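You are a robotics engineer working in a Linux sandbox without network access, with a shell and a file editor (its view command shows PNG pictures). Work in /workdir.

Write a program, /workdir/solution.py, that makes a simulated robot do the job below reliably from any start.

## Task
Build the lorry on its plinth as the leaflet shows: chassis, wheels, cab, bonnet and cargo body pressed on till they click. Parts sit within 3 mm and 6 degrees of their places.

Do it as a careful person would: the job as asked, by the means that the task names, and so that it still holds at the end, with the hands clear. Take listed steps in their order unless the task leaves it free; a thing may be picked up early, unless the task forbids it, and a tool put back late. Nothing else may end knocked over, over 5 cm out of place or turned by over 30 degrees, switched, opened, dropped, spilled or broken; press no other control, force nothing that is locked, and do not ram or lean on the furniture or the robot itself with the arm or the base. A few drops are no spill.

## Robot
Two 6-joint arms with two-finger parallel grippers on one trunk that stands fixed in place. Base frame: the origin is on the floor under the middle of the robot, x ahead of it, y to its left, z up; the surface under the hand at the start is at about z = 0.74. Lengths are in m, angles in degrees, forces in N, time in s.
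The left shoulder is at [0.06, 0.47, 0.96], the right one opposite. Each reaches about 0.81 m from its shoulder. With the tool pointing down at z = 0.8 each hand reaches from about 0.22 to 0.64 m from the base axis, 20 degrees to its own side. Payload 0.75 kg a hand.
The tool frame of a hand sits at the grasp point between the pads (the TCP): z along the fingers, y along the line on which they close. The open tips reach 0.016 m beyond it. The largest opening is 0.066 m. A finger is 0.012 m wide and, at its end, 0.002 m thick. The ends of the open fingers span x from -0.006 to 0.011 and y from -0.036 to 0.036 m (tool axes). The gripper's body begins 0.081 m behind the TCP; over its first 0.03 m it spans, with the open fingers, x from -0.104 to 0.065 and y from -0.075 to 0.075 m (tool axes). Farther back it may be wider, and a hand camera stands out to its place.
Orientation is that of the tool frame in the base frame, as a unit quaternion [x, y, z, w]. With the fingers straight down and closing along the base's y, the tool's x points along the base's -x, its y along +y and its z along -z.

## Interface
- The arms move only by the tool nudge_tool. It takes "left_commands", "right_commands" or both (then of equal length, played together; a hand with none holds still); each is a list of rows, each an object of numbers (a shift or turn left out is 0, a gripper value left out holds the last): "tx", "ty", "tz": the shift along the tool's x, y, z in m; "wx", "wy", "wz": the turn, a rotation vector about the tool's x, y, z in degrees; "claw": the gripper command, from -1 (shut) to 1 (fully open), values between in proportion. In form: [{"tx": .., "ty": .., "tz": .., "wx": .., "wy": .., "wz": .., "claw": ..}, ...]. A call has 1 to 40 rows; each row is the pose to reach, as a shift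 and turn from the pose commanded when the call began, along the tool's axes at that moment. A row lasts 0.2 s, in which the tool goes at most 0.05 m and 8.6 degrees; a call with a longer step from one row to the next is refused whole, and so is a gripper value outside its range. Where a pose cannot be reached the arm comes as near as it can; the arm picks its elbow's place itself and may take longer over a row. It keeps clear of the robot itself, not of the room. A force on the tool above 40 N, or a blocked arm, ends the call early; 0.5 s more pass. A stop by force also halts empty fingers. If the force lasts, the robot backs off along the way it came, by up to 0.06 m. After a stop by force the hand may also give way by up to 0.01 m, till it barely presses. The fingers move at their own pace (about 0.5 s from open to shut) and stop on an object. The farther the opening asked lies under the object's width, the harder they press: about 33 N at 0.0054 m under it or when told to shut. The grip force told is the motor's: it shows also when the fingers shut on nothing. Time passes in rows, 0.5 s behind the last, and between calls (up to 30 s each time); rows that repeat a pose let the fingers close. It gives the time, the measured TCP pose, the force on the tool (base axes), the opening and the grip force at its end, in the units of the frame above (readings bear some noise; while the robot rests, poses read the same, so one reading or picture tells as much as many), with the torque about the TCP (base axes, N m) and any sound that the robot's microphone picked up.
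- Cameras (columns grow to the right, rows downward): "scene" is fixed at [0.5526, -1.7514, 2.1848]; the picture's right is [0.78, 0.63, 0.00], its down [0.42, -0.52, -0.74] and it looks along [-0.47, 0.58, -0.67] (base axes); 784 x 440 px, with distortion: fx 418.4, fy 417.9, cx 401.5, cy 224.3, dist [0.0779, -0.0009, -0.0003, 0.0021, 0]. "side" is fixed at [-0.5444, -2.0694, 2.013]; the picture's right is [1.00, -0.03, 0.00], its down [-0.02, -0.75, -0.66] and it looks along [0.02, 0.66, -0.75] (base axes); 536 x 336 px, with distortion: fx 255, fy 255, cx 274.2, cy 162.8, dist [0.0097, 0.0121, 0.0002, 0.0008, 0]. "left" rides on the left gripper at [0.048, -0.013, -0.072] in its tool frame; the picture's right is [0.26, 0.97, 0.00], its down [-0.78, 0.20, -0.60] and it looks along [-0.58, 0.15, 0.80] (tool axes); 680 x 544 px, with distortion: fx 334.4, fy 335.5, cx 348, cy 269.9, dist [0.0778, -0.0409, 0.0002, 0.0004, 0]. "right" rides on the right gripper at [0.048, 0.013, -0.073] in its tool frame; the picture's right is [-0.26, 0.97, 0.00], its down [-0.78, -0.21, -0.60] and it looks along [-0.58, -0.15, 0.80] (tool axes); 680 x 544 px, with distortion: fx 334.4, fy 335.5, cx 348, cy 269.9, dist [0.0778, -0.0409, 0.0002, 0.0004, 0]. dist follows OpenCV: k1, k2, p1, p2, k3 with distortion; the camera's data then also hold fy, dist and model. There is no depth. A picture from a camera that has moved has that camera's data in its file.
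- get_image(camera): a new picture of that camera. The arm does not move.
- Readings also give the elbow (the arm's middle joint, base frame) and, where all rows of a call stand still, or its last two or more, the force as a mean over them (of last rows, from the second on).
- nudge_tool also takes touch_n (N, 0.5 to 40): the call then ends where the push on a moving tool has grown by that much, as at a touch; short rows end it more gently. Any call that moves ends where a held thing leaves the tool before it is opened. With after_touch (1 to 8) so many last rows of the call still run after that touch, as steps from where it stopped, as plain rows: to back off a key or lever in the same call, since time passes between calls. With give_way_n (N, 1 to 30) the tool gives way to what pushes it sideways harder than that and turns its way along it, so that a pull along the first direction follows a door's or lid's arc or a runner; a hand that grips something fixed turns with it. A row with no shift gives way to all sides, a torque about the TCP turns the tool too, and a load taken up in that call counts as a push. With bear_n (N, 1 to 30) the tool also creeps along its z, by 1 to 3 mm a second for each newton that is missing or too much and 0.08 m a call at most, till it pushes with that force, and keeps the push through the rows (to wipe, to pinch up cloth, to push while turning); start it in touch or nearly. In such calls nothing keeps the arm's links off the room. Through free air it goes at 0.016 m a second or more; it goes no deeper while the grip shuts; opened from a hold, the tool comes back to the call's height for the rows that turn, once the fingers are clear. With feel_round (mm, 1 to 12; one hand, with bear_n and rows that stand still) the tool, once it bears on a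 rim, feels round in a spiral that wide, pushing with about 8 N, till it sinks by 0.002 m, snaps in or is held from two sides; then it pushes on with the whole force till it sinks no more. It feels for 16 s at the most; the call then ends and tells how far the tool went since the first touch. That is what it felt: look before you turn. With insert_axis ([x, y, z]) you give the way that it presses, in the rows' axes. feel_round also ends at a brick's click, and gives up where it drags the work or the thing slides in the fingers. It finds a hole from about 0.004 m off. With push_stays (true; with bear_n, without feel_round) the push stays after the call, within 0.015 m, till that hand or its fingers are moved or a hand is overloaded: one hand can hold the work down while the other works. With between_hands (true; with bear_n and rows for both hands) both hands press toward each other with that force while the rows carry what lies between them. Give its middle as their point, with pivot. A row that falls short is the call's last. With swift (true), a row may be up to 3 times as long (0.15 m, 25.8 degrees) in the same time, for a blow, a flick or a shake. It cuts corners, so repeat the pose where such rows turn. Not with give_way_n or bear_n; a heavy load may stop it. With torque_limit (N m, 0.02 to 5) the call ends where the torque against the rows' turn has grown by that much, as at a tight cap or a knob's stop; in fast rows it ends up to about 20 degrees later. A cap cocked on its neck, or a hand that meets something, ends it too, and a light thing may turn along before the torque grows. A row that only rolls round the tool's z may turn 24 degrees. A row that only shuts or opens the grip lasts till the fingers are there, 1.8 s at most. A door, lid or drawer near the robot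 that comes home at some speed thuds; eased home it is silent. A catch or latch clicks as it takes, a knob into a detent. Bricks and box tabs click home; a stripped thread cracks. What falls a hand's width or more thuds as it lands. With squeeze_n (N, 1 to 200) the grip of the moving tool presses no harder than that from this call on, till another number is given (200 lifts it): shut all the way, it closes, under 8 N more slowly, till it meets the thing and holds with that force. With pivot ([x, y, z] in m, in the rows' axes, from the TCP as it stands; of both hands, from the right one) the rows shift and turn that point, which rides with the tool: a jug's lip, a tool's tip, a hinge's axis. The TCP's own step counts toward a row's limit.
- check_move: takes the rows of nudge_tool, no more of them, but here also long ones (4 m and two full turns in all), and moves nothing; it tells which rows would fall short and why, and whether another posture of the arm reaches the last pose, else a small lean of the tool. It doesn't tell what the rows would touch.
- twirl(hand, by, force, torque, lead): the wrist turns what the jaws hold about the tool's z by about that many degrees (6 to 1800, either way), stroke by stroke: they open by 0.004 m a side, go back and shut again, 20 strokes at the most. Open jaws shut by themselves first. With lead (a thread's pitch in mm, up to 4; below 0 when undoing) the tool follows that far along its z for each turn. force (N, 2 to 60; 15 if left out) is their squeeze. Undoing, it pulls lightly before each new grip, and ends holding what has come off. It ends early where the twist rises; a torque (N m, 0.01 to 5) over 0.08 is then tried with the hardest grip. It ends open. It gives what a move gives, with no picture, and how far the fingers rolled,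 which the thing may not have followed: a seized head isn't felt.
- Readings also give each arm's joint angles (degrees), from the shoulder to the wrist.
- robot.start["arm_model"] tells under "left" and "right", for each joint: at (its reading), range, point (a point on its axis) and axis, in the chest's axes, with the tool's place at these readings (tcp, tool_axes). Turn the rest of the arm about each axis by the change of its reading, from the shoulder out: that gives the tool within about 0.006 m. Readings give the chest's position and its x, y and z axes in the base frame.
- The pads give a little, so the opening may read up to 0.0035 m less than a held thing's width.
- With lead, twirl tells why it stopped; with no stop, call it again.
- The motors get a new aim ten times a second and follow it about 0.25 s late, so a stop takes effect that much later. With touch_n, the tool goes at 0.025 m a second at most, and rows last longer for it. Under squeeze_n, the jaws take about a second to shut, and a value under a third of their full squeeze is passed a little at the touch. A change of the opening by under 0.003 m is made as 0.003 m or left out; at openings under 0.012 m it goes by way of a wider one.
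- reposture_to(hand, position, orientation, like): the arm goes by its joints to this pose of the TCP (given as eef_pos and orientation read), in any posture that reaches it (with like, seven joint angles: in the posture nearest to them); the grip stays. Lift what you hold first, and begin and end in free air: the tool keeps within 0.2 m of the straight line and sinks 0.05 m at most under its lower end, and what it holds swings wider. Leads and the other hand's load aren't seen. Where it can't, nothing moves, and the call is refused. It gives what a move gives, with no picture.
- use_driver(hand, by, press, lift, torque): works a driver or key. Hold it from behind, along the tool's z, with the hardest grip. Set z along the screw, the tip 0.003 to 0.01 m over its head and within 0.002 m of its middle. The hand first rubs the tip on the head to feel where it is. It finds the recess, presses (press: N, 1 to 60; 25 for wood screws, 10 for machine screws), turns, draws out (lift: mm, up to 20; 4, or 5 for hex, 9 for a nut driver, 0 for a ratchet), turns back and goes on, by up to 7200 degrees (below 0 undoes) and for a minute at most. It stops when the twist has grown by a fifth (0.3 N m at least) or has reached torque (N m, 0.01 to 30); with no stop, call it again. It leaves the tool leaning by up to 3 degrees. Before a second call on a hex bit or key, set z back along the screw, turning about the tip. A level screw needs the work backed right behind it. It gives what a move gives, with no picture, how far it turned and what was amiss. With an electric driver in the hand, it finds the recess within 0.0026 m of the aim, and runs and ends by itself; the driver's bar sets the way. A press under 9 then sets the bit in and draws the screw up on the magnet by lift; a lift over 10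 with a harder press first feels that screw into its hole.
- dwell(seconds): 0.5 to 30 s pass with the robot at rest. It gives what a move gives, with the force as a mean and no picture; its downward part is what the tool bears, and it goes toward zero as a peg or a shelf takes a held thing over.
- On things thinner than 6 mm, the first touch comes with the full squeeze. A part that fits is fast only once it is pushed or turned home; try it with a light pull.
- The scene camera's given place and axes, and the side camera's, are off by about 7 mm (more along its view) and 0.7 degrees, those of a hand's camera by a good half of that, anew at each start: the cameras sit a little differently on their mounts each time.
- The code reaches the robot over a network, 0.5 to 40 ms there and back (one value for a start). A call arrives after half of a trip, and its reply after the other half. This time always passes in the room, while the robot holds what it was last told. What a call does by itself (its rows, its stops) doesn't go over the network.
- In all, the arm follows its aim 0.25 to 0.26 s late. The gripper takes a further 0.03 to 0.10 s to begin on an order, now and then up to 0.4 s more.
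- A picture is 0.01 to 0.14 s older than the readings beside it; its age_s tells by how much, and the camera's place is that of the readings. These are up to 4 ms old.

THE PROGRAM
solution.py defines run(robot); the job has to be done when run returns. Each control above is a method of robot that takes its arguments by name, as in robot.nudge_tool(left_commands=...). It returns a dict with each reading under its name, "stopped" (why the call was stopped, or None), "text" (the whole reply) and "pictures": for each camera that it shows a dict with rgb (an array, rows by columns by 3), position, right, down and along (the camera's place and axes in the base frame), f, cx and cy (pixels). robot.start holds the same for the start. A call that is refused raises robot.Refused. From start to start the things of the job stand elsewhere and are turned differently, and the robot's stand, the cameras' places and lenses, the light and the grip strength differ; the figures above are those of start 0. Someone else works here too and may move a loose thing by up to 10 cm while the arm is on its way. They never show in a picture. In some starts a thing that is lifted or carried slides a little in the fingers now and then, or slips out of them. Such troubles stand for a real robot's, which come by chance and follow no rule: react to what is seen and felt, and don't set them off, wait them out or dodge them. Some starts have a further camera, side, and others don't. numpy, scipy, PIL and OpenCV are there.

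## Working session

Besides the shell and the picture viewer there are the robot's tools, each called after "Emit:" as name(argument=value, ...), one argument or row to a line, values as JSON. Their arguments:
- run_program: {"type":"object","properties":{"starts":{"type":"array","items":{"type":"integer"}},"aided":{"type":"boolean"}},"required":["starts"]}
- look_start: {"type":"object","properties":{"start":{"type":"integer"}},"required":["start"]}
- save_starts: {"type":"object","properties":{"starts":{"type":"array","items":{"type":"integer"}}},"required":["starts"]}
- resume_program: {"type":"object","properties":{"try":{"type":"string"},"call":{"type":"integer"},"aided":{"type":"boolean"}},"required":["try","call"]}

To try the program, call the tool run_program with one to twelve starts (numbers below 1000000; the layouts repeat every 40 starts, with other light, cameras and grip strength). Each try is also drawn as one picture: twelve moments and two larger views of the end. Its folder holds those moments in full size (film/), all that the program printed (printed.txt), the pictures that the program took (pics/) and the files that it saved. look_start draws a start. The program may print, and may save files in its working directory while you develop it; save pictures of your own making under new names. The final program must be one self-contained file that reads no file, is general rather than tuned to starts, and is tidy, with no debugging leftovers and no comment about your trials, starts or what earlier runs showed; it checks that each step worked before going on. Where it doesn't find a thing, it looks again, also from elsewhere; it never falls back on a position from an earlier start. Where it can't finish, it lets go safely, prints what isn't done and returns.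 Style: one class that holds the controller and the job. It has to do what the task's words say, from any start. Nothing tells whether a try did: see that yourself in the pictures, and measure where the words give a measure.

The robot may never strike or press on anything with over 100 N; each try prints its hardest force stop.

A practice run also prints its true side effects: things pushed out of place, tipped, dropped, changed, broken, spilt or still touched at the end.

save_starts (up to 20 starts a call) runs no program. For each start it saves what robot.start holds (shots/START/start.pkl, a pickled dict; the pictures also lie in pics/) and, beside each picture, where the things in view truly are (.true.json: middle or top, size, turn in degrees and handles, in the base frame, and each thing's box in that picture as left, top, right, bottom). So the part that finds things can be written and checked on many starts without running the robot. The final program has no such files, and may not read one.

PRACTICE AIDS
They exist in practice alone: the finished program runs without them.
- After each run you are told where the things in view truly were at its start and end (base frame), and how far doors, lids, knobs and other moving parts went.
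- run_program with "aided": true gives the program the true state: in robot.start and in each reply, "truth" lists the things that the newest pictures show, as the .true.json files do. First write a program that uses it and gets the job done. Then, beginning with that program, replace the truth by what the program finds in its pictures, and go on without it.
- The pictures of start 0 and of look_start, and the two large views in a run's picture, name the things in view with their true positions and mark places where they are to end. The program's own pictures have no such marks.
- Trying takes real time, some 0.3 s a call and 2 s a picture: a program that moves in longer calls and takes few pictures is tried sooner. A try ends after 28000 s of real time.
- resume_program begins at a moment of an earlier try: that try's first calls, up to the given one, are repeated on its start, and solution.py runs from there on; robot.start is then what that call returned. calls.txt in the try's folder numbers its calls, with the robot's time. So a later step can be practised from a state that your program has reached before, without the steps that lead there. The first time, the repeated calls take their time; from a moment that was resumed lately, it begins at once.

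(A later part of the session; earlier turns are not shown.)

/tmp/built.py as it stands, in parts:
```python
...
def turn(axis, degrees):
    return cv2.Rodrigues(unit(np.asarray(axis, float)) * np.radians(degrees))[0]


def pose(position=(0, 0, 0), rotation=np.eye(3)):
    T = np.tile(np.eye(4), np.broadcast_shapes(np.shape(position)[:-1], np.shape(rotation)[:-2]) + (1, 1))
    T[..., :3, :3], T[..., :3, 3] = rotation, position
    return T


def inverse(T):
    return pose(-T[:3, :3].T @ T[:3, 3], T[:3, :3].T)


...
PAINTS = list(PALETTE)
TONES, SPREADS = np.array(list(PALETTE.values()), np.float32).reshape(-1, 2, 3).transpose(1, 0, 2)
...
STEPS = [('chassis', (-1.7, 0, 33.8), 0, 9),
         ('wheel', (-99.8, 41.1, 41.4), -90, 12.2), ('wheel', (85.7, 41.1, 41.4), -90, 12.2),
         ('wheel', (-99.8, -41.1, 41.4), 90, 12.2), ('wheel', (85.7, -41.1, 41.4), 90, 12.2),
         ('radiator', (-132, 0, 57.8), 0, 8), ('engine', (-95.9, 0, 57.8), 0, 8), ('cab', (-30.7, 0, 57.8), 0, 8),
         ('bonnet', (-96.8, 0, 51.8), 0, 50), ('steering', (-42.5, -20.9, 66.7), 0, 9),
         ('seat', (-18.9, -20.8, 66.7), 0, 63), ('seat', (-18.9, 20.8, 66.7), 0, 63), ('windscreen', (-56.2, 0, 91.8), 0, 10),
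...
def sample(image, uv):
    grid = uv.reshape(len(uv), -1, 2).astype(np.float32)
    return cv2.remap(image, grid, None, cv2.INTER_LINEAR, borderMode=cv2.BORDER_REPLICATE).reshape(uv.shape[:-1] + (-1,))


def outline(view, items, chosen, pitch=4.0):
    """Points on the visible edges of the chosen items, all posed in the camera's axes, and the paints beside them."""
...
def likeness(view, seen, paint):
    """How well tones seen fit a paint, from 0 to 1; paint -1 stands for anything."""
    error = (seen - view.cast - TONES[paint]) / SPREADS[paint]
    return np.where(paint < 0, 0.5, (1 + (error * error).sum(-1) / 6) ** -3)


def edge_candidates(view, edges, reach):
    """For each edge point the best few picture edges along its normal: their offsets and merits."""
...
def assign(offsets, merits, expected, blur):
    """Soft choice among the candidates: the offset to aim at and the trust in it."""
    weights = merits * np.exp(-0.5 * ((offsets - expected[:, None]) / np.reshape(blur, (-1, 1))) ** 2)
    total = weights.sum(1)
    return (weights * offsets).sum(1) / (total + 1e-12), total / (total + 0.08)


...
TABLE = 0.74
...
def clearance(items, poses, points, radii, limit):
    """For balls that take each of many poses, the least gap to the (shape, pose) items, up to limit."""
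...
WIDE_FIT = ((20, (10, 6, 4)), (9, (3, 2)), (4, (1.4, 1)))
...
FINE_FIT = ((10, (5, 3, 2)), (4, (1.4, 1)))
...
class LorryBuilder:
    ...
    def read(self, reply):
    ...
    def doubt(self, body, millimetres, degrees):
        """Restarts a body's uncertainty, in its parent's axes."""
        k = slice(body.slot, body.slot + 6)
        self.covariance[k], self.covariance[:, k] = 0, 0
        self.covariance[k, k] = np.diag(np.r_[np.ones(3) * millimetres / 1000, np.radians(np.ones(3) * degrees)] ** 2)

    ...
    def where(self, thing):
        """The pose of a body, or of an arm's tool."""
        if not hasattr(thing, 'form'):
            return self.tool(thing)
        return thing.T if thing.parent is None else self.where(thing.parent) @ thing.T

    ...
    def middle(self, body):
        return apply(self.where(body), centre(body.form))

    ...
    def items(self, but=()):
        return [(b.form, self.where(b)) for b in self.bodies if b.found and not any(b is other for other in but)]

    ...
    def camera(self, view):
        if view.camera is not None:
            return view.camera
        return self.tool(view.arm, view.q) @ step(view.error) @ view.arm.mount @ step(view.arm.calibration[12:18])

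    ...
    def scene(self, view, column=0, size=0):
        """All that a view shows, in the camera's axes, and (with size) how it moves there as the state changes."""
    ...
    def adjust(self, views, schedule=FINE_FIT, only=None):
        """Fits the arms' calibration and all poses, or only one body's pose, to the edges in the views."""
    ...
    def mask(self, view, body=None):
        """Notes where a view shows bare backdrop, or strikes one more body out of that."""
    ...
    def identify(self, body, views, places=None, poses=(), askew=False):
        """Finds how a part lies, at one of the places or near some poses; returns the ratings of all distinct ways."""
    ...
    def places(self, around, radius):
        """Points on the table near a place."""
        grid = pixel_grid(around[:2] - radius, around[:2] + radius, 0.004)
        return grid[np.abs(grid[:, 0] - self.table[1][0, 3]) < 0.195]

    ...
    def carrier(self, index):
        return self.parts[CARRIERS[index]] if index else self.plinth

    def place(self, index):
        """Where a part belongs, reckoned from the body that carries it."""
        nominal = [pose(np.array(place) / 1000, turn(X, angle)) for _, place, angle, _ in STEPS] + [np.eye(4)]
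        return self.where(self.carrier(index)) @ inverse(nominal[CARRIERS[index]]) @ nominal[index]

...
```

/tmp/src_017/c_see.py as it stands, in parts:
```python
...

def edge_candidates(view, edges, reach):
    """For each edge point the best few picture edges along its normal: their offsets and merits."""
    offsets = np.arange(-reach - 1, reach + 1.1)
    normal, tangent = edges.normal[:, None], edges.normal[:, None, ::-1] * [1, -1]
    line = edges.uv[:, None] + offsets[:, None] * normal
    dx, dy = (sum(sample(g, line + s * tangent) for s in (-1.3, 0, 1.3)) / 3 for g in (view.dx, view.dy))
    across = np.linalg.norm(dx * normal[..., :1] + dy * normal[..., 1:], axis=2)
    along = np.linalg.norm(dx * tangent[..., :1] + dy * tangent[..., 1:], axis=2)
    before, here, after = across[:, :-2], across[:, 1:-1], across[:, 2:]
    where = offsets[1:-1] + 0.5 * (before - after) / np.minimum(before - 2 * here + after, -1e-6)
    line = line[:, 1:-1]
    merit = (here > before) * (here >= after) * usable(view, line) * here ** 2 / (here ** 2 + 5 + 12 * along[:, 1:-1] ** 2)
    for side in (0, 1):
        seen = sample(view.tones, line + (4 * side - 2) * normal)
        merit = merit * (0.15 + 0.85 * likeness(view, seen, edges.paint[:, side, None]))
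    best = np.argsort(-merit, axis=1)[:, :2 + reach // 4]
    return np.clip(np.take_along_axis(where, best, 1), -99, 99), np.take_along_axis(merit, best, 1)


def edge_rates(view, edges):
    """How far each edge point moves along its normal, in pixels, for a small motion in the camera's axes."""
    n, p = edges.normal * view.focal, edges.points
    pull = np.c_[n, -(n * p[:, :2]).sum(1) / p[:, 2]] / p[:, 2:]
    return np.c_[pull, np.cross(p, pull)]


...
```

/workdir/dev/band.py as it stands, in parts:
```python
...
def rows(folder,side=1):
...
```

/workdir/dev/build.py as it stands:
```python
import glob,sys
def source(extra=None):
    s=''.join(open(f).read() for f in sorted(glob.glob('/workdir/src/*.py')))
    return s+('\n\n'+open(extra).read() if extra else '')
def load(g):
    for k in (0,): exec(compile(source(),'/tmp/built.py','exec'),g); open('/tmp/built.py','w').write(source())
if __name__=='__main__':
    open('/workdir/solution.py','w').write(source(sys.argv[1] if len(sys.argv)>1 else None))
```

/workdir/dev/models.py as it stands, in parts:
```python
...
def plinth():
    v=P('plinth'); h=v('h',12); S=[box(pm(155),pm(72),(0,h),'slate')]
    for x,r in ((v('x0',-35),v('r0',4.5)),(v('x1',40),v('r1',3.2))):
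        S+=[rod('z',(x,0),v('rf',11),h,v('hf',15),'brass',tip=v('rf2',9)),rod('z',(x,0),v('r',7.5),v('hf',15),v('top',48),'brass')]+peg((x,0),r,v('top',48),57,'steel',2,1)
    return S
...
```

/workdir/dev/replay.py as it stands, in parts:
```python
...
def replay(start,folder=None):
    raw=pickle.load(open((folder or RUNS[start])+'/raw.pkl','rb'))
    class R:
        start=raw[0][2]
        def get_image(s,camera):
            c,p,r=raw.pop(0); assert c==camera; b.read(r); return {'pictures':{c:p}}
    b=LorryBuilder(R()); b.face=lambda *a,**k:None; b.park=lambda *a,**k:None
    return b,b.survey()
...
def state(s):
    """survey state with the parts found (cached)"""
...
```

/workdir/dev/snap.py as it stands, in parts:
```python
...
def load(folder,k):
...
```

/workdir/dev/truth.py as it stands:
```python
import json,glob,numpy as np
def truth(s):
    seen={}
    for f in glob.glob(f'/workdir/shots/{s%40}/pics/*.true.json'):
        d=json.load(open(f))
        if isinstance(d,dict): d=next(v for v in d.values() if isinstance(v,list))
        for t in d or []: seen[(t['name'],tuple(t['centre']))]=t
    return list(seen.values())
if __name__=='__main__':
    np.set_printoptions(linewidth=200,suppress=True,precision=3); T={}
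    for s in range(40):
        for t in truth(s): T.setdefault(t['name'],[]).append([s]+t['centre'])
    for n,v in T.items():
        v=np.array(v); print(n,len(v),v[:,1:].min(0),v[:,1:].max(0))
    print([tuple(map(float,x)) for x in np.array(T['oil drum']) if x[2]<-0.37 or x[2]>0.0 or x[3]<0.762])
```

View /tmp/ov.png

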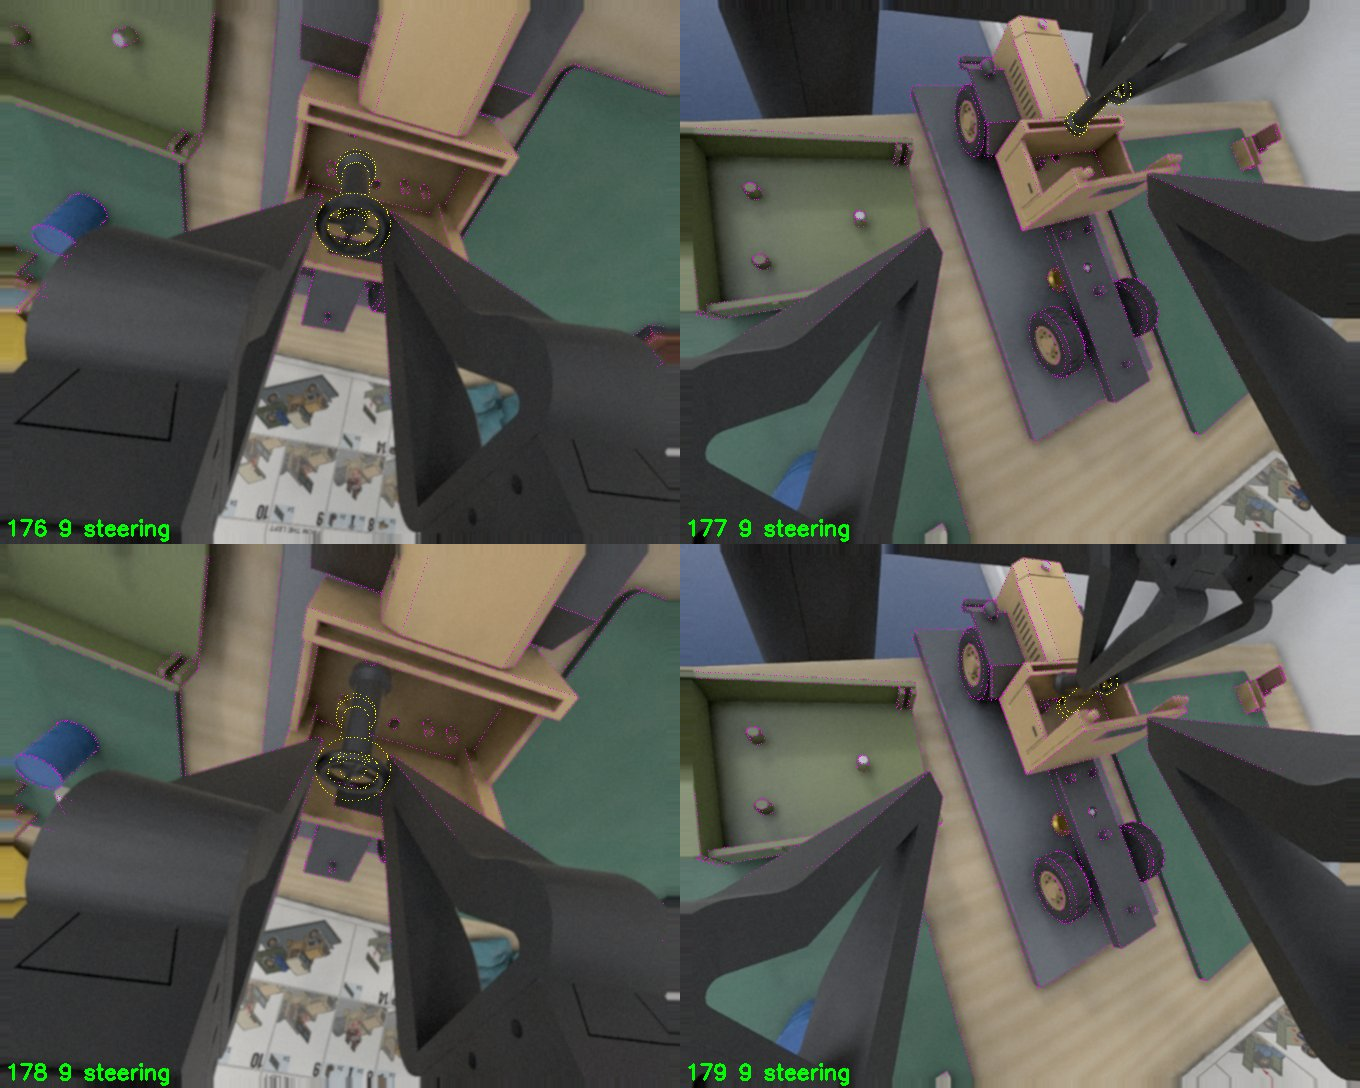

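```bash
cd /workdir && cat > dev/descent.py <<'E'
exec(open('/workdir/dev/replay.py').read())
b=state(11); b.plinth.T=pose((0.42,0.07,TABLE))
for p in b.parts: p.found=False
for index,body in enumerate(b.parts):
    goal=b.place(index); levels=STEPS[index][3]/1000+np.array([0.002,0.004,0.008,0.012,0.016,0.02,0.03,0.04,0.05])
    gaps=clearance(b.items(),goal@pose(np.outer(levels,Z)),body.form.points,0.0,0.02)
    print(index,body.kind,STEPS[index][3],np.round(gaps*1e3,1))
    body.parent=b.carrier(index); body.T=inverse(b.where(body.parent))@goal; body.found=True
E
dev/py descent.py
```

```text
0 chassis 9 [11.8 13.  15.  15.  17.5 20.  20.  20.  20. ]
1 wheel 12.2 [ 2.   3.6  3.6  3.6  3.6  3.6  4.4 12.2 20. ]
2 wheel 12.2 [2.  3.6 3.6 3.6 3.6 3.6 4.4 7.5 7.5]
3 wheel 12.2 [ 2.   3.6  3.6  3.6  3.6  3.6  4.4 12.2 20. ]
4 wheel 12.2 [ 2.   3.6  3.6  3.6  3.6  3.6  4.4 12.2 20. ]
5 radiator 8 [ 3.8  4.   8.  12.  16.  20.  20.  20.  20. ]
6 engine 8 [ 7.1  7.2  8.   8.1  8.1  8.1  8.1  8.1 11.2]
7 cab 8 [ 2.1  4.1  8.1 10.4 11.5 12.6 13.8 13.8 20. ]
8 bonnet 50 [ 2.1  4.1  8.1 11.8 15.8 18.4 20.  20.  20. ]
9 steering 9 [ 1.6  1.6  1.6  1.6  1.6  1.6  4.  13.9 20. ]
10 seat 63 [ 2.8  3.9  4.2  4.9  8.9 12.9 20.  20.  20. ]
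11 seat 63 [ 2.8  3.9  4.2  4.9  8.9 12.9 20.  20.  20. ]
12 windscreen 10 [ 0.2  1.   4.2  8.1 12.  16.  20.  20.  20. ]
13 roof 7 [ 3.5  4.   8.  12.  16.  20.  20.  20.  20. ]
14 tank 8 [2. 2. 2. 2. 2. 2. 2. 2. 2.]
15 cargo 8 [ 3.9  3.9  3.9  6.2  9.  11.9 18.7 20.  20. ]
16 drum 10 [ 6.5  6.5  6.5  6.5  6.5  6.5  7.9 17.9 20. ]
17 drum 10 [ 6.5  6.5  6.5  6.5  6.5  6.5  7.9 14.6 17.8]
18 wheel 13 [ 2.   3.7  7.7 11.7 15.7 18.7 18.9 18.9 20. ]
19 tailgate 24 [ 1.8  3.8  7.8 11.8 15.8 19.8 20.  20.  20. ]
```

```bash
cd /workdir && grep -h "judge steering" runs/028_start{66,50}/log.txt | cut -c1-170 | head -48; echo; grep -h "judge steering" runs/02[5-8]_start*/log.txt | grep survey | cut -c1-170
```

```text
   96 survey: judge steering found False sure False at [299.7 511.4 749.1] up [ -2. -10.   1.] | 96(c155 s0.32 n252) 47(c144 s0.24 n249) -21(c15 s0.17 n202) -78(c138 s0.0
 1128 9 steering: judge steering found False sure False at [299.5 511.4 749. ] up [ -2. -10.   1.] | 60(c134 s0.28 n377) 15(c120 s0.21 n347) -20(c23 s0.10 n127) -27(c20 s
 1148 9 steering: judge steering found False sure False at [299.6 511.6 749.1] up [ -2. -10.   1.] | 381(c646 s0.31 n668) 167(c507 s0.23 n598) 1(c10 s0.19 n23) -23(c-23 s
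 1181 9 steering: judge steering found False sure False at [295.8 141.3 761.3] up [ -2. -10.   1.] | 6(c78 s0.22 n303) 6(c11 s0.30 n44) -1(c44 s0.22 n231) -10(c90 s0.17 n
 1205 9 steering: judge steering found False sure False at [285.3 141.8 761. ] up [ -2. -10.   1.] | 2(c62 s0.22 n283) -10(c70 s0.18 n271) -15(c56 s0.16 n227) -15(c-1 s0.
 1247 9 steering: judge steering found False sure False at [305.8  34.1 761.7] up [ -2. -10.   1.] | 4(c19 s0.24 n64) 0(c-27 s0.00 n0) -6(c19 s0.17 n94) -7(c19 s0.14 n76)
 1289 9 steering: judge steering found False sure False at [308.1  37.1 761.6] up [ -2. -10.   1.] | -2(c-192 s0.23 n31) -4(c-155 s0.19 n37) -15(c-6 s0.20 n167) -29(c24 s
 1322 9 steering: judge steering found False sure False at [275.2 180.1 873.6] up [ -1. -10.  -2.] | 6(c6 s0.33 n97) 6(c6 s0.32 n124) 0(c1 s0.00 n0) 0(c0 s0.00 n0) 
 1359 9 steering: judge steering found False sure False at [286.  144.2 757.8] up [  2. -10.  -2.] | 7(c54 s0.24 n248) 6(c56 s0.22 n224) -3(c88 s0.19 n295) -9(c79 s0.17 n
 1391 9 steering: judge steering found False sure False at [295.1 144.7 768.8] up [-6. -8.  1.] | -19(c46 s0.20 n350) -24(c-210 s0.09 n119) -25(c51 s0.17 n340) -25(c-47 s
 1430 9 steering: judge steering found False sure False at [295.1 144.7 768.8] up [-6. -8.  1.] | 0(c-57 s0.00 n0) -0(c19 s0.22 n91) -6(c25 s0.13 n65) -6(c25 s0.11 n62) 
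 1471 9 steering: judge steering found False sure False at [288.1 148.2 768.1] up [-6. -8.  1.] | -17(c1 s0.19 n171) -20(c14 s0.06 n89) -21(c12 s0.03 n80) -25(c32 s0.06 n
 1502 9 steering: judge steering found False sure False at [395.5 139.9 816. ] up [-2.  4.  9.] | 1(c-46 s0.31 n93) -2(c-22 s0.27 n70) -4(c-21 s0.26 n115) -5(c-1 s0.25 n1
 1538 9 steering: judge steering found False sure False at [295.2 149.4 756.5] up [  2. -10.  -0.] | 8(c38 s0.26 n262) 5(c85 s0.20 n263) -17(c67 s0.16 n257) -19(c58 s0.16
 1568 9 steering: judge steering found False sure False at [281.5 145.2 763.3] up [-7. -7.  0.] | -18(c-19 s0.24 n323) -21(c-63 s0.23 n299) -29(c-76 s0.20 n294) -30(c-115
 1607 9 steering: judge steering found False sure False at [310.3  47.8 760.9] up [ -2. -10.   1.] | 2(c23 s0.21 n65) 0(c-23 s0.00 n0) -3(c19 s0.18 n84) -5(c19 s0.19 n97)
 1649 9 steering: judge steering found False sure False at [310.4  47.7 760.9] up [-2.  1. 10.] | -0(c-223 s0.00 n1) -2(c-237 s0.14 n15) -25(c25 s0.05 n109) -25(c12 s0.02
 1681 9 steering: judge steering found False sure False at [270.9 196.8 759.5] up [ 0.  0. 10.] | 0(c0 s0.00 n0) 0(c0 s0.00 n0) 0(c0 s0.00 n0) -4(c0 s0.05 n16) 
 1718 9 steering: judge steering found False sure False at [300.7 141.9 760.9] up [ -2. -10.   1.] | -4(c77 s0.19 n294) -7(c67 s0.19 n275) -10(c54 s0.18 n241) -15(c61 s0.
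 1754 9 steering: judge steering found False sure False at [302.6 144.4 774. ] up [-7. -7.  3.] | -7(c124 s0.17 n337) -14(c66 s0.20 n373) -15(c68 s0.20 n382) -29(c-79 s0.
 1794 9 steering: judge steering found False sure False at [302.6 144.4 774. ] up [-7. -7.  3.] | 0(c-67 s0.00 n0) -4(c16 s0.18 n78) -5(c23 s0.15 n70) -6(c19 s0.16 n88) 
 1835 9 steering: judge steering found False sure False at [302.  146.2 773. ] up [-7. -7.  3.] | -23(c-11 s0.17 n186) -25(c12 s0.03 n92) -25(c25 s0.06 n121) -28(c24 s0.0
 1881 9 steering: judge steering found False sure False at [452.  124.5 772.6] up [ 0. -1. 10.] | 3(c-9 s0.35 n60) 1(c-1 s0.32 n42) -3(c3 s0.24 n75) -4(c-28 s0.22 n57) 
 1917 9 steering: judge steering found False sure False at [296.8 142.5 761.5] up [ -2. -10.   1.] | 14(c78 s0.23 n300) 7(c78 s0.21 n272) -4(c52 s0.20 n220) -7(c65 s0.18 
 1954 9 steering: judge steering found False sure False at [314.  138.  779.8] up [-4. -0. -9.] | 13(c127 s0.20 n319) -7(c104 s0.18 n357) -13(c48 s0.21 n378) -14(c80 s0.1
 1993 9 steering: judge steering found False sure False at [314.  138.  779.8] up [-4. -0. -9.] | 0(c-70 s0.00 n0) 0(c-71 s0.00 n0) -5(c21 s0.14 n67) -6(c15 s0.16 n78) 
 2034 9 steering: judge steering found False sure False at [314.4 138.6 779.5] up [-4. -0. -9.] | -16(c-12 s0.14 n108) -19(c14 s0.08 n93) -23(c-30 s0.13 n140) -24(c21 s0.
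 2080 9 steering: judge steering found False sure False at [435.7 129.8 814.9] up [ -1. -10.   3.] | 6(c11 s0.31 n37) -3(c-22 s0.29 n204) -4(c-20 s0.16 n29) -5(c-13 s0.27
 2116 9 steering: judge steering found False sure False at [295.9 142.9 759.8] up [ -2. -10.   1.] | 5(c68 s0.22 n273) 2(c75 s0.21 n298) -2(c62 s0.20 n249) -3(c-52 s0.28 
 2152 9 steering: judge steering found False sure False at [311.9 139.3 783.1] up [-1. -6. -8.] | 26(c140 s0.22 n339) 4(c52 s0.24 n319) -2(c103 s0.19 n366) -16(c-37 s0.25
 2191 9 steering: judge steering found False sure False at [311.9 139.3 783.1] up [-1. -6. -8.] | 0(c-72 s0.00 n0) -1(c22 s0.18 n64) -4(c21 s0.14 n61) -7(c19 s0.14 n73) 
 2233 9 steering: judge steering found False sure False at [288.5 148.7 771.9] up [ -2. -10.  -1.] | -19(c-19 s0.19 n183) -22(c-23 s0.13 n141) -25(c12 s0.03 n93) -29(c31 
 2264 9 steering: judge steering found False sure False at [399.6 140.6 818.4] up [-1. -0. 10.] | -3(c-0 s0.27 n93) -7(c-22 s0.25 n143) -8(c7 s0.25 n233) -8(c-38 s0.19 n8
 2300 9 steering: judge steering found False sure False at [296.3 141.5 760.4] up [ -2. -10.   1.] | 11(c79 s0.22 n275) 6(c66 s0.22 n256) -11(c65 s0.18 n254) -14(c53 s0.1
 2336 9 steering: judge steering found False sure False at [313.1 137.3 781.1] up [-1. -6. -8.] | 0(c117 s0.19 n353) -14(c69 s0.19 n369) -14(c27 s0.22 n327) -20(c16 s0.22
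 2376 9 steering: judge steering found False sure False at [313.1 137.3 781.1] up [-1. -6. -8.] | 0(c-71 s0.00 n0) -4(c19 s0.19 n95) -5(c26 s0.13 n63) -6(c20 s0.16 n85) 
 2417 9 steering: judge steering found False sure False at [ 317.5 -108.7  757.4] up [ -2. -10.   1.] | -16(c13 s0.04 n63) -21(c9 s0.06 n93) -22(c-20 s0.14 n143) -24(c10 
 2448 9 steering: judge steering found False sure False at [254.8  33.1 778.1] up [-4.  4.  8.] | -1(c76 s0.19 n261) -4(c54 s0.17 n164) -7(c79 s0.19 n294) -8(c92 s0.17 n2
 2480 9 steering: judge steering found False sure False at [272.7  26.7 763.2] up [ 5. -7. -4.] | -15(c-197 s0.24 n273) -18(c2 s0.12 n107) -19(c-137 s0.24 n334) -26(c-154
 2516 9 steering: judge steering found False sure False at [296.6 143.2 763. ] up [-5. -9.  0.] | 11(c73 s0.23 n295) 0(c-89 s0.00 n0) -6(c87 s0.17 n268) -13(c84 s0.17 n30
 2546 9 steering: judge steering found False sure False at [291.7 138.4 758.7] up [ -2. -10.   1.] | -19(c-105 s0.22 n246) -24(c-239 s0.13 n147) -27(c-84 s0.22 n337) -28(
 2585 9 steering: judge steering found False sure False at [291.7 138.4 758.7] up [ -2. -10.   1.] | 0(c-34 s0.00 n0) 0(c-34 s0.00 n0) -4(c20 s0.18 n90) -4(c18 s0.17 n73)
 2627 9 steering: judge steering found False sure False at [286.2 143.9 757.7] up [ -2. -10.   1.] | -6(c-27 s0.24 n113) -18(c6 s0.12 n108) -23(c9 s0.06 n98) -25(c-41 s0.
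   97 survey: judge steering found True sure True at [501.2 408.5 767.5] up [-0.  0. 10.] | 471(c326 s0.51 n736) 4(c7 s0.31 n8) 2(c1 s0.36 n35) 0(c3 s0.28 n71) 
 1759 9 steering: judge steering found True sure True at [399.8 259.2 768. ] up [-0.  0. 10.] | 929(c723 s0.57 n701) -18(c0 s0.16 n131) -29(c-11 s0.06 n124) -29(c5 s0.10 
 2356 9 steering: judge steering found False sure False at [447.2 219.1 772.6] up [-7.  0.  7.] | 119(c389 s0.22 n405) 107(c465 s0.19 n467) 88(c469 s0.17 n379) 77(c340 s0
 2383 9 steering: judge steering found False sure False at [451.1 223.9 757.4] up [ -2. -10.   1.] | 240(c884 s0.19 n570) 218(c947 s0.18 n634) 212(c784 s0.20 n522) 203(c8
 2415 9 steering: judge steering found False sure False at [475.  220.6 928.7] up [-1.  3. 10.] | 54(c153 s0.25 n273) 39(c181 s0.20 n281) 24(c188 s0.18 n302) 20(c58 s0.26

   97 survey: judge steering found True sure True at [517.9 419.2 768.1] up [-0.  0. 10.] | 403(c241 s0.55 n615) 0(c2 s0.20 n7) 0(c2 s0.00 n0) -0(c3 s0.00 n1) 
   98 survey: judge steering found True sure True at [587.4 294.  767.1] up [-0.  0. 10.] | 397(c239 s0.52 n767) 0(c0 s0.00 n0) -1(c1 s0.01 n2) -1(c4 s0.03 n4) 
   95 survey: judge steering found True sure True at [490.8 320.9 767.5] up [-0.  0. 10.] | 600(c427 s0.52 n823) 2(c1 s0.45 n6) 0(c-2 s0.40 n5) 0(c2 s0.00 n0) 
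   97 survey: judge steering found True sure True at [458.4 321.4 768.2] up [ 0.  0. 10.] | 391(c255 s0.51 n689) 28(c-2 s0.37 n411) 0(c1 s0.26 n1) -4(c2 s0.18 n42) 
   95 survey: judge steering found True sure True at [517.6 325.  767.8] up [-0.  0. 10.] | 655(c425 s0.56 n833) 4(c3 s0.42 n12) 3(c2 s0.45 n11) 2(c0 s0.39 n24) 
   99 survey: judge steering found True sure True at [393.6 509.9 749.4] up [ -2. -10.   1.] | 118(c146 s0.37 n299) 89(c153 s0.31 n293) 23(c1 s0.36 n380) 19(c0 s0.35 n387
  100 survey: judge steering found True sure True at [379.6 293.4 767.9] up [ 0.  0. 10.] | 237(c162 s0.45 n693) 29(c102 s0.23 n205) 18(c117 s0.19 n210) 14(c120 s0.18 n21
   97 survey: judge steering found True sure True at [459.3 375.7 767.2] up [-0.  0. 10.] | 483(c298 s0.57 n652) 2(c1 s0.43 n8) 1(c1 s0.33 n12) 0(c2 s0.00 n0) 
   96 survey: judge steering found True sure True at [501.5 307.7 767.6] up [ 0.  0. 10.] | 480(c277 s0.56 n752) 2(c0 s0.31 n394) 1(c1 s0.46 n5) 1(c1 s0.33 n12) 
   98 survey: judge steering found True sure True at [517.8 419.3 767.9] up [ 0.  0. 10.] | 413(c251 s0.55 n619) -3(c2 s0.23 n63) -9(c-9 s0.22 n114) -12(c-1 s0.19 n115) 
  100 survey: judge steering found True sure True at [587.4 294.2 767.2] up [ 0.  0. 10.] | 377(c235 s0.50 n788) 5(c0 s0.45 n34) 2(c0 s0.33 n63) 1(c2 s0.29 n5) 
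   95 survey: judge steering found True sure True at [548.3 354.7 767.5] up [-0.  0. 10.] | 332(c222 s0.51 n589) -51(c62 s0.11 n330) -73(c86 s0.07 n373) -82(c57 s0.07 n38
   98 survey: judge steering found True sure True at [512.3 292.5 767.8] up [-0.  0. 10.] | 518(c351 s0.53 n767) -47(c134 s0.10 n368) -66(c131 s0.10 n465) -78(c94 s0.07 n
  100 survey: judge steering found True sure True at [379.7 294.2 769.3] up [ 0. -0. 10.] | 405(c245 s0.54 n668) 13(c58 s0.22 n127) 4(c29 s0.24 n144) 1(c32 s0.23 n187) 
   97 survey: judge steering found True sure True at [541.5 487.3 768.1] up [-0. -0. 10.] | 114(c108 s0.39 n407) -48(c46 s0.08 n241) -56(c38 s0.05 n241) -57(c44 s0.06 n25
  100 survey: judge steering found True sure True at [466.2 553.  760.1] up [ 0.  0. 10.] | 236(c184 s0.43 n673) -3(c2 s0.25 n92) -81(c40 s0.07 n379) -92(c15 s0.07 n411) 
  100 survey: judge steering found True sure True at [587.  294.2 767.5] up [-0. -0. 10.] | 373(c233 s0.50 n742) 2(c4 s0.26 n4) -2(c3 s0.25 n63) -3(c3 s0.04 n14) 
   96 survey: judge steering found True sure True at [490.9 320.8 767.4] up [-0.  0. 10.] | 574(c415 s0.51 n829) 3(c1 s0.45 n18) 2(c-2 s0.42 n16) 1(c-0 s0.36 n22) 
   98 survey: judge steering found True sure True at [458.4 321.5 768.5] up [-0. -0. 10.] | 409(c258 s0.53 n645) -2(c3 s0.13 n17) -3(c2 s0.22 n40) -6(c-6 s0.22 n68) 
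  100 survey: judge steering found True sure True at [393.4 510.1 749.4] up [ -2. -10.   1.] | 117(c144 s0.37 n300) 84(c151 s0.30 n287) 24(c-1 s0.37 n354) -2(c3 s0.10 n11
  100 survey: judge steering found True sure True at [380.  293.9 768.6] up [-0.  0. 10.] | 403(c247 s0.53 n695) 5(c61 s0.22 n222) 5(c53 s0.19 n128) 4(c64 s0.21 n215) 
   95 survey: judge steering found True sure True at [501.8 307.8 767.7] up [-0.  0. 10.] | 510(c311 s0.56 n743) 4(c3 s0.35 n46) -0(c-2 s0.21 n5) -3(c1 s0.22 n44) 
   97 survey: judge steering found True sure True at [501.2 408.5 767.5] up [-0.  0. 10.] | 471(c326 s0.51 n736) 4(c7 s0.31 n8) 2(c1 s0.36 n35) 0(c3 s0.28 n71) 
   96 survey: judge steering found True sure True at [587.5 294.  767.1] up [ 0. -0. 10.] | 500(c379 s0.49 n769) 23(c2 s0.35 n398) 0(c2 s0.27 n24) 0(c5 s0.00 n0) 
   94 survey: judge steering found True sure True at [490.5 320.8 767.5] up [-0.  0. 10.] | 619(c430 s0.53 n810) 4(c0 s0.31 n391) 1(c1 s0.32 n5) 1(c0 s0.44 n4) 
   96 survey: judge steering found True sure True at [602.9 330.7 767. ] up [ 0. -0. 10.] | 492(c320 s0.53 n735) 12(c3 s0.35 n208) -2(c3 s0.23 n44) -5(c1 s0.29 n412) 
   96 survey: judge steering found False sure False at [299.7 511.4 749.1] up [ -2. -10.   1.] | 96(c155 s0.32 n252) 47(c144 s0.24 n249) -21(c15 s0.17 n202) -78(c138 s0.0
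   96 survey: judge steering found True sure True at [393.5 509.8 749.6] up [ -2. -10.   1.] | 163(c177 s0.40 n351) 137(c188 s0.35 n330) 0(c2 s0.00 n0) -0(c1 s0.00 n1) 
   95 survey: judge steering found True sure True at [541.1 487.2 768.2] up [-0.  0. 10.] | 110(c96 s0.39 n412) -47(c53 s0.08 n250) -51(c57 s0.07 n261) -56(c49 s0.12 n382
```

```bash
cd /workdir && sed -n 60,175p src/a_geo.py
```

```text
def ring(axis, outline, level):
    return np.insert(np.asarray(outline, float), 'xyz'.index(axis), level, axis=1)


def prism(axis, outline, low, high, paint):
    return ring(axis, outline, low), ring(axis, outline, high), paint


def box(x, y, z, paint):
    return prism('z', [(x[0], y[0]), (x[1], y[0]), (x[1], y[1]), (x[0], y[1])], z[0], z[1], paint)


def rod(axis, at, radius, low, high, paint, tip=None):
    """A cylinder or, with a tip radius, a cone."""
    angles = np.arange(20) * np.pi / 10
    circle = np.c_[np.cos(angles), np.sin(angles)] * 1.006
    return ring(axis, at + circle * radius, low), ring(axis, at + circle * (tip or radius), high), paint


def mirrored(solids, axis='y'):
    flip = 1 - 2 * np.eye(3)['xyz'.index(axis)]
    return solids + [(a * flip, b * flip, paint) for a, b, paint in solids]


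def shape(solids, spacing=0.001):
    """Face planes for ray casting and points along all edges."""
    planes, corners, rows = [], [], []
    for index, (a, b, _) in enumerate(solids):
        a, b, n = a / 1000, b / 1000, len(a)
        a2, b2 = np.roll(a, -1, 0), np.roll(b, -1, 0)
        normals = unit(np.vstack([np.cross(b2 - a, b - a2), np.cross(a, a2).sum(0), np.cross(b, b2).sum(0)]))
        corners.append(np.vstack([a, b]))
        middles = np.vstack([(a + a2 + b + b2) / 4, a.mean(0), b.mean(0)])
        normals *= np.sign(((middles - corners[-1].mean(0)) * normals).sum(1))[:, None]
        planes.append(np.c_[normals, (normals * middles).sum(1)][np.arange(22) % (n + 2)])
        for i in range(n):
            for p, q, other in ((a[i], a2[i], n), (b[i], b2[i], n + 1), (a[i], b[i], (i - 1) % n)):
                length = np.linalg.norm(q - p)
                count = max(1, round(length / spacing))
                along = (np.arange(count)[:, None] + 0.5) / count
                facts = np.r_[unit(q - p), normals[i], normals[other], index, length / count]
                rows.append(np.c_[p + along * (q - p), np.tile(facts, (count, 1))])
    rows, every = np.vstack(rows), np.vstack(corners)
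    return Record(planes=np.array(planes), corners=corners, paints=np.array([PAINTS.index(s[2]) for s in solids]),
                  lows=np.array([c.min(0) for c in corners]), highs=np.array([c.max(0) for c in corners]),
                  low=every.min(0), high=every.max(0), size=np.linalg.norm(np.ptp(every, axis=0)),
                  points=rows[:, :3], tangents=rows[:, 3:6],
                  faces=rows[:, 6:12].reshape(-1, 2, 3), solid=rows[:, 12].astype(int), lengths=rows[:, 13],
                  lottery=np.arange(len(rows)) * 0.6180339887 % 1)


def centre(form):
    return (form.low + form.high) / 2


def cast(items, origin, rays):
    """First hit of each ray among (shape, pose) items: distance, item, paint and normal."""
    n = len(rays)
    hit = Record(t=np.full(n, 9.0), item=np.full(n, -1), paint=np.full(n, -1), normal=np.zeros((n, 3)))
    for index, (form, T) in enumerate(items):
        o, d = (origin - T[:3, 3]) @ T[:3, :3], rays @ T[:3, :3]
        slope = 1 / np.where(np.abs(d) < 1e-9, 1e-9, d)
        t0, t1 = (form.low - o) * slope, (form.high - o) * slope
        enter = np.minimum(t0, t1).max(1)
        some = np.flatnonzero((np.maximum(t0, t1).min(1) > np.maximum(enter, 0)) & (enter < hit.t))
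        if not len(some):
            continue
        enter, leave = 0, 9
        for k in range(3):
            t0, t1 = (np.outer(slope[some, k], side[:, k] - o[k]) for side in (form.lows, form.highs))
            enter, leave = np.maximum(enter, np.minimum(t0, t1)), np.minimum(leave, np.maximum(t0, t1))
        ray, solid = np.nonzero(leave > enter)
        ray, pairs = some[ray], np.arange(len(ray))
        rate = (form.planes[solid, :, :3] @ d[ray, :, None])[..., 0]
        reach = (form.planes[..., 3] - form.planes[..., :3] @ o)[solid] / np.where(rate == 0, 1e-12, rate)
        entries = np.where(rate < 0, reach, -9)
        face = entries.argmax(1)
        t = entries[pairs, face]
        good = np.flatnonzero((t > 0) & (t < np.where(rate < 0, 9, reach).min(1)) & (t < hit.t[ray]))
        good = good[np.argsort(-t[good])]
        ray, solid = ray[good], solid[good]
        hit.t[ray], hit.item[ray], hit.paint[ray] = t[good], index, form.paints[solid]
        hit.normal[ray] = form.planes[solid, face[good], :3] @ T[:3, :3].T
    return hit


def aspects(form, count=150):
    """For each of the DIRECTIONS: points that show on a shape from there, their paints and the area that shows."""
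    spread = np.outer(np.arange(1, 1200), [0.7548776662, 0.5698402910]) % 1
    corners, seen = np.vstack(form.corners), []
    for direction in DIRECTIONS:
        across = np.linalg.svd((corners - centre(form)) @ (np.eye(3) - np.outer(direction, direction)), full_matrices=False)[2][:2]
        flat, eye = (corners - centre(form)) @ across.T, centre(form) + 2 * direction
        rays = unit((flat.min(0) + spread * np.ptp(flat, axis=0)) @ across - 2 * direction)
        hit = cast([(form, np.eye(4))], eye, rays)
        some = np.resize(np.flatnonzero(hit.item == 0), count)
        seen.append((eye + rays[some] * hit.t[some, None], hit.paint[some], (hit.item == 0).mean() * np.ptp(flat, axis=0).prod()))
    points, paints, areas = map(np.array, zip(*seen))
    return Record(points=np.float32(points - centre(form)), paints=paints, areas=areas)


def rests(form, is_round):
    """The turns in which a shape lies on one of its large sides, each with the height of its middle."""
    hull, sides = ConvexHull(np.vstack(form.corners)), [[-Z, 0.0]]
    a, b, c = hull.points[hull.simplices.T]
    areas = np.linalg.norm(np.cross(b - a, c - a), axis=1)
    for k in np.argsort(-areas):
        normal = hull.equations[k, :3]
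        same = [side for side in sides if (abs(side[0][2] - normal[2]) < 0.3 if is_round else side[0] @ normal > 0.93)]
        if same:
            same[0][1] += areas[k]
        else:
            sides.append([normal, areas[k]])
    turns = [Rotation.align_vectors([-Z], [normal])[0].as_matrix() for normal, area in sides
             if area > 0.2 * max(side[1] for side in sides) or normal[2] == -1]
    return [(R, -((hull.points - centre(form)) @ R[2]).min()) for R in turns]
```

```bash
cd /workdir && cp -r src dev/bak/src_028b && cat > dev/edge_stats.py <<'E'
from snap import *
def stats(b,body,views):
    terms=[];rows=[]
    for view in views:
        items,owners=b.scene(view); e=outline(view,items,[i for i,o in enumerate(owners) if o is body],3.0)
        if not len(e.uv): continue
        off,mer=edge_candidates(view,e,4); t=assign(off,mer,np.zeros(len(off)),1)[1]
        rows+=[(tuple(sorted(PAINTS[p] if p>=0 else '-' for p in pp)),bool(o.all()),x) for pp,o,x in zip(e.paint,e.own,t)]
    d={}
    for k,o,x in rows: d.setdefault((k,o),[]).append(x)
    print(body.kind,'%.2f'%np.mean([r[2] for r in rows]),' '.join('%s/%s%s:%d=%.2f'%(*k,'*'*o,len(v),np.mean(v)) for (k,o),v in sorted(d.items(),key=lambda kv:-len(kv[1]))[:6]))
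def case(folder,index,ks,spot=None):
    views=[]
    for k in ks:
        b,arm,view,tag=load(folder,k); body=b.parts[index]; body.hidden=spot is not None
        b.adjust([view],WIDE_FIT); view.camera=b.camera(view)
        if spot is None: stats(b,body,[view])
        else: b.mask(view); views.append(view)
    if spot is not None:
        body.hidden=False; b.identify(body,views,b.places(np.array(spot)/1000,0.02),[],True); stats(b,body,views)
case('028_start66',9,[150,151,152],(299.5,511.4,749))
case('028_start50',9,[172,174,175,176,177,178])
case('028_start51',9,[200,201,240,248])
case('028_start51',0,[200,201,248])
case('028_start51',3,[201,251])
case('028_start51',10,[196,200,201,240])
case('028_start51',7,[200,201])
E
dev/py edge_stats.py
```

```text
steering 0.32 black/wood:445=0.32 black/black*:204=0.30 black/mat:17=0.50
steering 0.55 black/mat:165=0.66 black/black*:86=0.34
steering 0.55 black/mat:208=0.64 black/black*:102=0.38
steering 0.35 black/black*:99=0.30 black/tan:86=0.33 black/floor:62=0.55 black/black:32=0.17 black/finger:25=0.31
steering 0.35 black/black*:99=0.31 black/tan:86=0.32 black/floor:58=0.58 black/black:32=0.19 black/finger:25=0.30 black/hole:4=0.01
steering 0.39 black/black*:49=0.31 black/tan:38=0.49 -/black:23=0.51 black/finger:21=0.32 black/floor:5=0.17 black/black:1=0.31
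steering 0.10 black/black*:101=0.16 black/tan:97=0.04 black/floor:53=0.07 black/finger:28=0.10 black/black:28=0.20
steering 0.31 black/floor:66=0.29 black/black*:36=0.23 black/tan:22=0.48
steering 0.33 black/tan:84=0.29 black/black*:32=0.35 black/floor:27=0.46
steering 0.33 black/floor:101=0.34 black/black*:50=0.21 black/tan:29=0.49 black/leather:4=0.51 black/hole:3=0.64 black/black:2=0.30
steering 0.27 black/tan:152=0.26 black/black*:45=0.24 black/floor:18=0.48
chassis 0.57 black/slate:108=0.66 black/black*:95=0.48 black/hole*:18=0.76 black/wood:15=0.67 -/black:13=0.67 black/tyre:13=0.25
chassis 0.65 black/black*:129=0.61 black/mat:49=0.75 black/slate:36=0.63 black/tyre:22=0.82 black/wood:19=0.66 black/hole*:13=0.39
chassis 0.59 black/slate:214=0.71 black/black*:189=0.51 black/hole*:28=0.79 black/tyre:26=0.29 black/wood:13=0.73 black/steel*:10=0.07
wheel 0.58 tyre/tyre*:95=0.62 tan/tyre*:81=0.73 slate/tyre:76=0.37
wheel 0.37 tan/tyre*:51=0.29 slate/tyre:43=0.40 tyre/tyre*:8=0.75
seat 0.60 leather/leather*:84=0.55 leather/mat:73=0.69 black/leather*:52=0.75 black/mat:18=0.10 leather/wood:4=0.35
seat 0.59 leather/leather*:96=0.60 leather/slate:33=0.77 black/leather:16=0.65 floor/leather:14=0.45 finger/leather:13=0.20 leather/tan:12=0.50
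seat 0.52 -/leather:77=0.63 leather/leather*:68=0.43 black/leather*:50=0.42 -/black:25=0.74 black/wood:17=0.48 black/black*:6=0.34
seat 0.39 floor/leather:122=0.29 leather/leather*:96=0.60 leather/tan:34=0.18
cab 0.64 tan/tan*:97=0.59 floor/tan*:77=0.61 slate/tan:43=0.77 mat/tan:37=0.74 black/tan*:27=0.53 black/tan:26=0.59
cab 0.59 tan/tan*:232=0.58 slate/tan:88=0.59 floor/tan*:87=0.59 tan/wood:44=0.63 black/tan:40=0.58 -/tan:30=0.61
```

```bash
cd /workdir && cat >> dev/edge_stats.py <<'E'
E
sed -i '/^case(/d' dev/edge_stats.py && cat > dev/edge2.py <<'E'
exec(open('edge_stats.py').read())
def stats(b,body,views):
    R=[]
    for view in views:
        items,owners=b.scene(view); e=outline(view,items,[i for i,o in enumerate(owners) if o is body],3.0)
        m=e.own.sum(1)==1; off,mer=edge_candidates(view,e,4); sign=np.where(e.own[:,0],1,-1)
        k=np.argmax(mer*np.exp(-off**2/8),1); r=np.arange(len(k)); o=off[r,k]
        P=e.uv+o[:,None]*e.normal; inn=sample(view.tones,(P-2*sign[:,None]*e.normal)[:,None])[:,0]-view.cast; out=sample(view.tones,(P+2*sign[:,None]*e.normal)[:,None])[:,0]-view.cast
        bg=np.where(e.own[:,0],e.paint[:,1],e.paint[:,0])
        for p in set(bg[m]):
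            s=m&(bg==p)
            if s.sum()>25: print('  ',PAINTS[p],s.sum(),'off %.2f sd %.2f merit %.2f'%(np.median((o*sign)[s]),np.std(o[s]*sign[s]),np.median(mer[r,k][s])),'in',np.median(inn[s],0),'out',np.median(out[s],0),TONES[p],'like %.2f %.2f'%(np.median(likeness(view,inn[s]+view.cast,np.full(s.sum(),PAINTS.index('black')))),np.median(likeness(view,out[s]+view.cast,bg[s]))),'cast',view.cast)
case('028_start66',9,[150,151,152],(299.5,511.4,749))
print();case('028_start50',9,[172,175])
print();case('028_start51',9,[201,248])
E
dev/py edge2.py
```

```text
   wood 130 off -0.63 sd 0.83 merit 0.06 in [ 4.02  0.06 -0.16] out [ 4.48  0.1  -0.27] [ 5.1   0.1  -0.31] like 0.11 0.22 cast [-0.39  0.06 -0.13]
   wood 158 off -0.61 sd 0.93 merit 0.05 in [ 3.91  0.06 -0.2 ] out [ 4.49  0.08 -0.27] [ 5.1   0.1  -0.31] like 0.06 0.22 cast [-0.34  0.08 -0.13]
   wood 157 off -0.74 sd 0.97 merit 0.06 in [ 4.03  0.04 -0.13] out [ 4.47  0.09 -0.26] [ 5.1   0.1  -0.31] like 0.16 0.20 cast [-0.44  0.07 -0.14]

   mat 165 off 0.00 sd 0.64 merit 0.30 in [ 3.99 -0.07 -0.01] out [ 4.26 -0.29 -0.02] [ 4.5  -0.33 -0.02] like 0.72 0.75 cast [-0.23 -0.01  0.05]
   floor 62 off -0.24 sd 0.59 merit 0.13 in [ 4.03  0.05 -0.12] out [ 4.26  0.18 -0.46] [ 4.35  0.21 -0.56] like 0.21 0.62 cast [-0.29 -0.01  0.06]
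   black 32 off -0.89 sd 1.75 merit 0.02 in [ 3.65  0.01 -0.05] out [ 3.85  0.04 -0.15] [ 4.25 -0.05  0.  ] like 0.28 0.10 cast [-0.29 -0.01  0.06]
   tan 86 off -0.45 sd 10.68 merit 0.06 in [ 3.74  0.06 -0.15] out [ 4.39  0.2  -0.49] [ 4.95  0.16 -0.51] like 0.09 0.42 cast [-0.29 -0.01  0.06]

   floor 27 off -0.08 sd 0.72 merit 0.09 in [ 3.69  0.1  -0.29] out [ 3.92  0.21 -0.53] [ 4.35  0.21 -0.56] like 0.01 0.49 cast [-0.2   0.06 -0.11]
   tan 84 off -0.22 sd 1.04 merit 0.04 in [ 4.12  0.   -0.03] out [ 3.83  0.16 -0.39] [ 4.95  0.16 -0.51] like 0.61 0.06 cast [-0.2   0.06 -0.11]
   tan 152 off -0.14 sd 1.28 merit 0.04 in [ 4.33 -0.03  0.  ] out [ 3.77  0.22 -0.55] [ 4.95  0.16 -0.51] like 0.48 0.04 cast [-0.35  0.1  -0.13]
```

```bash
cd /workdir && cat > dev/sep.py <<'E'
"""true against false scores for variants of the edge merit"""
from snap import *
import snap as S
G=S.__dict__; G0=edge_candidates.__globals__
old=G0['likeness']
src=open('/workdir/src/c_see.py').read(); a=src.index('def edge_candidates'); code=src[a:src.index('def edge_rates')]
def variant(mix,widen,shade):
    def like2(view,seen,paint,other):
        d=(TONES[other]-TONES[paint])*(other>=0)[...,None]
        error=(seen-view.cast-TONES[paint]-mix*d)/np.hypot(SPREADS[paint],widen*d)
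        error[...,0]*=np.where(error[...,0]<0,shade,1)
        return np.where(paint<0,0.5,(1+(error*error).sum(-1)/6)**-3)
    g=dict(G0,like2=like2); exec(code.replace('likeness(view, seen, edges.paint[:, side, None])','like2(view,seen,edges.paint[:,side,None],edges.paint[:,1-side,None])'),g); return g['edge_candidates']
V=[G0['edge_candidates'],variant(0.15,0.15,1),variant(0.15,0.15,0.65),variant(0.2,0.25,0.65)]
rng=np.random.default_rng(int(sys.argv[1])); rows=[]
for folder in sys.argv[2:]:
    n=len(glob.glob(f'/workdir/runs/{folder}/ov*.jpg'))
    for k in sorted(rng.choice(np.arange(14,min(n,260)),16,replace=False)):
        b,arm,view,tag=load(folder,int(k)); G0['edge_candidates']=V[0]; b.adjust([view],WIDE_FIT); view.camera=b.camera(view)
        for body in b.parts:
            if body.found and body.seen>90 and (not body.fitted or body.kind in('steering','seat','tank','windscreen')):
                T=body.T; d=rng.normal(size=2); d=np.r_[d/np.linalg.norm(d)*0.022,0]; yaw=rng.normal()*20; W=b.where(body); row=[]
                for v in V:
                    G0['edge_candidates']=v; body.T=T; b.doubt(body,1,2); b.adjust([view],FINE_FIT,only=body); s=body.score
                    m=b.middle(body); body.T=T@inverse(W)@pose(m+d,turn(Z,yaw))@pose(-m)@W; b.doubt(body,(3,3,1),(2,2,4)); b.adjust([view],WIDE_FIT,only=body)
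                    row.append((s,body.score if np.linalg.norm(b.middle(body)-m)>0.008 and body.seen>40 else np.nan))
                body.T=T; rows.append((body.kind,row,folder,k))
pickle.dump(rows,open(f'/tmp/sep{sys.argv[1]}.pkl','wb'))
E
(dev/py sep.py 1 028_start66 028_start50 028_start51 028_start67 > /tmp/sep1.log 2>&1 &) ; time dev/py sep.py 2 028_start76 028_start60 028_start46 027_start11 2>&1 | tail; sleep 20; cat /tmp/sep1.log; ls runs | grep 027
```

```text
027_start0
027_start11
027_start13
027_start2
027_start27
027_start3
real	1m27.564s
user	1m25.839s
sys	0m0.362s
```

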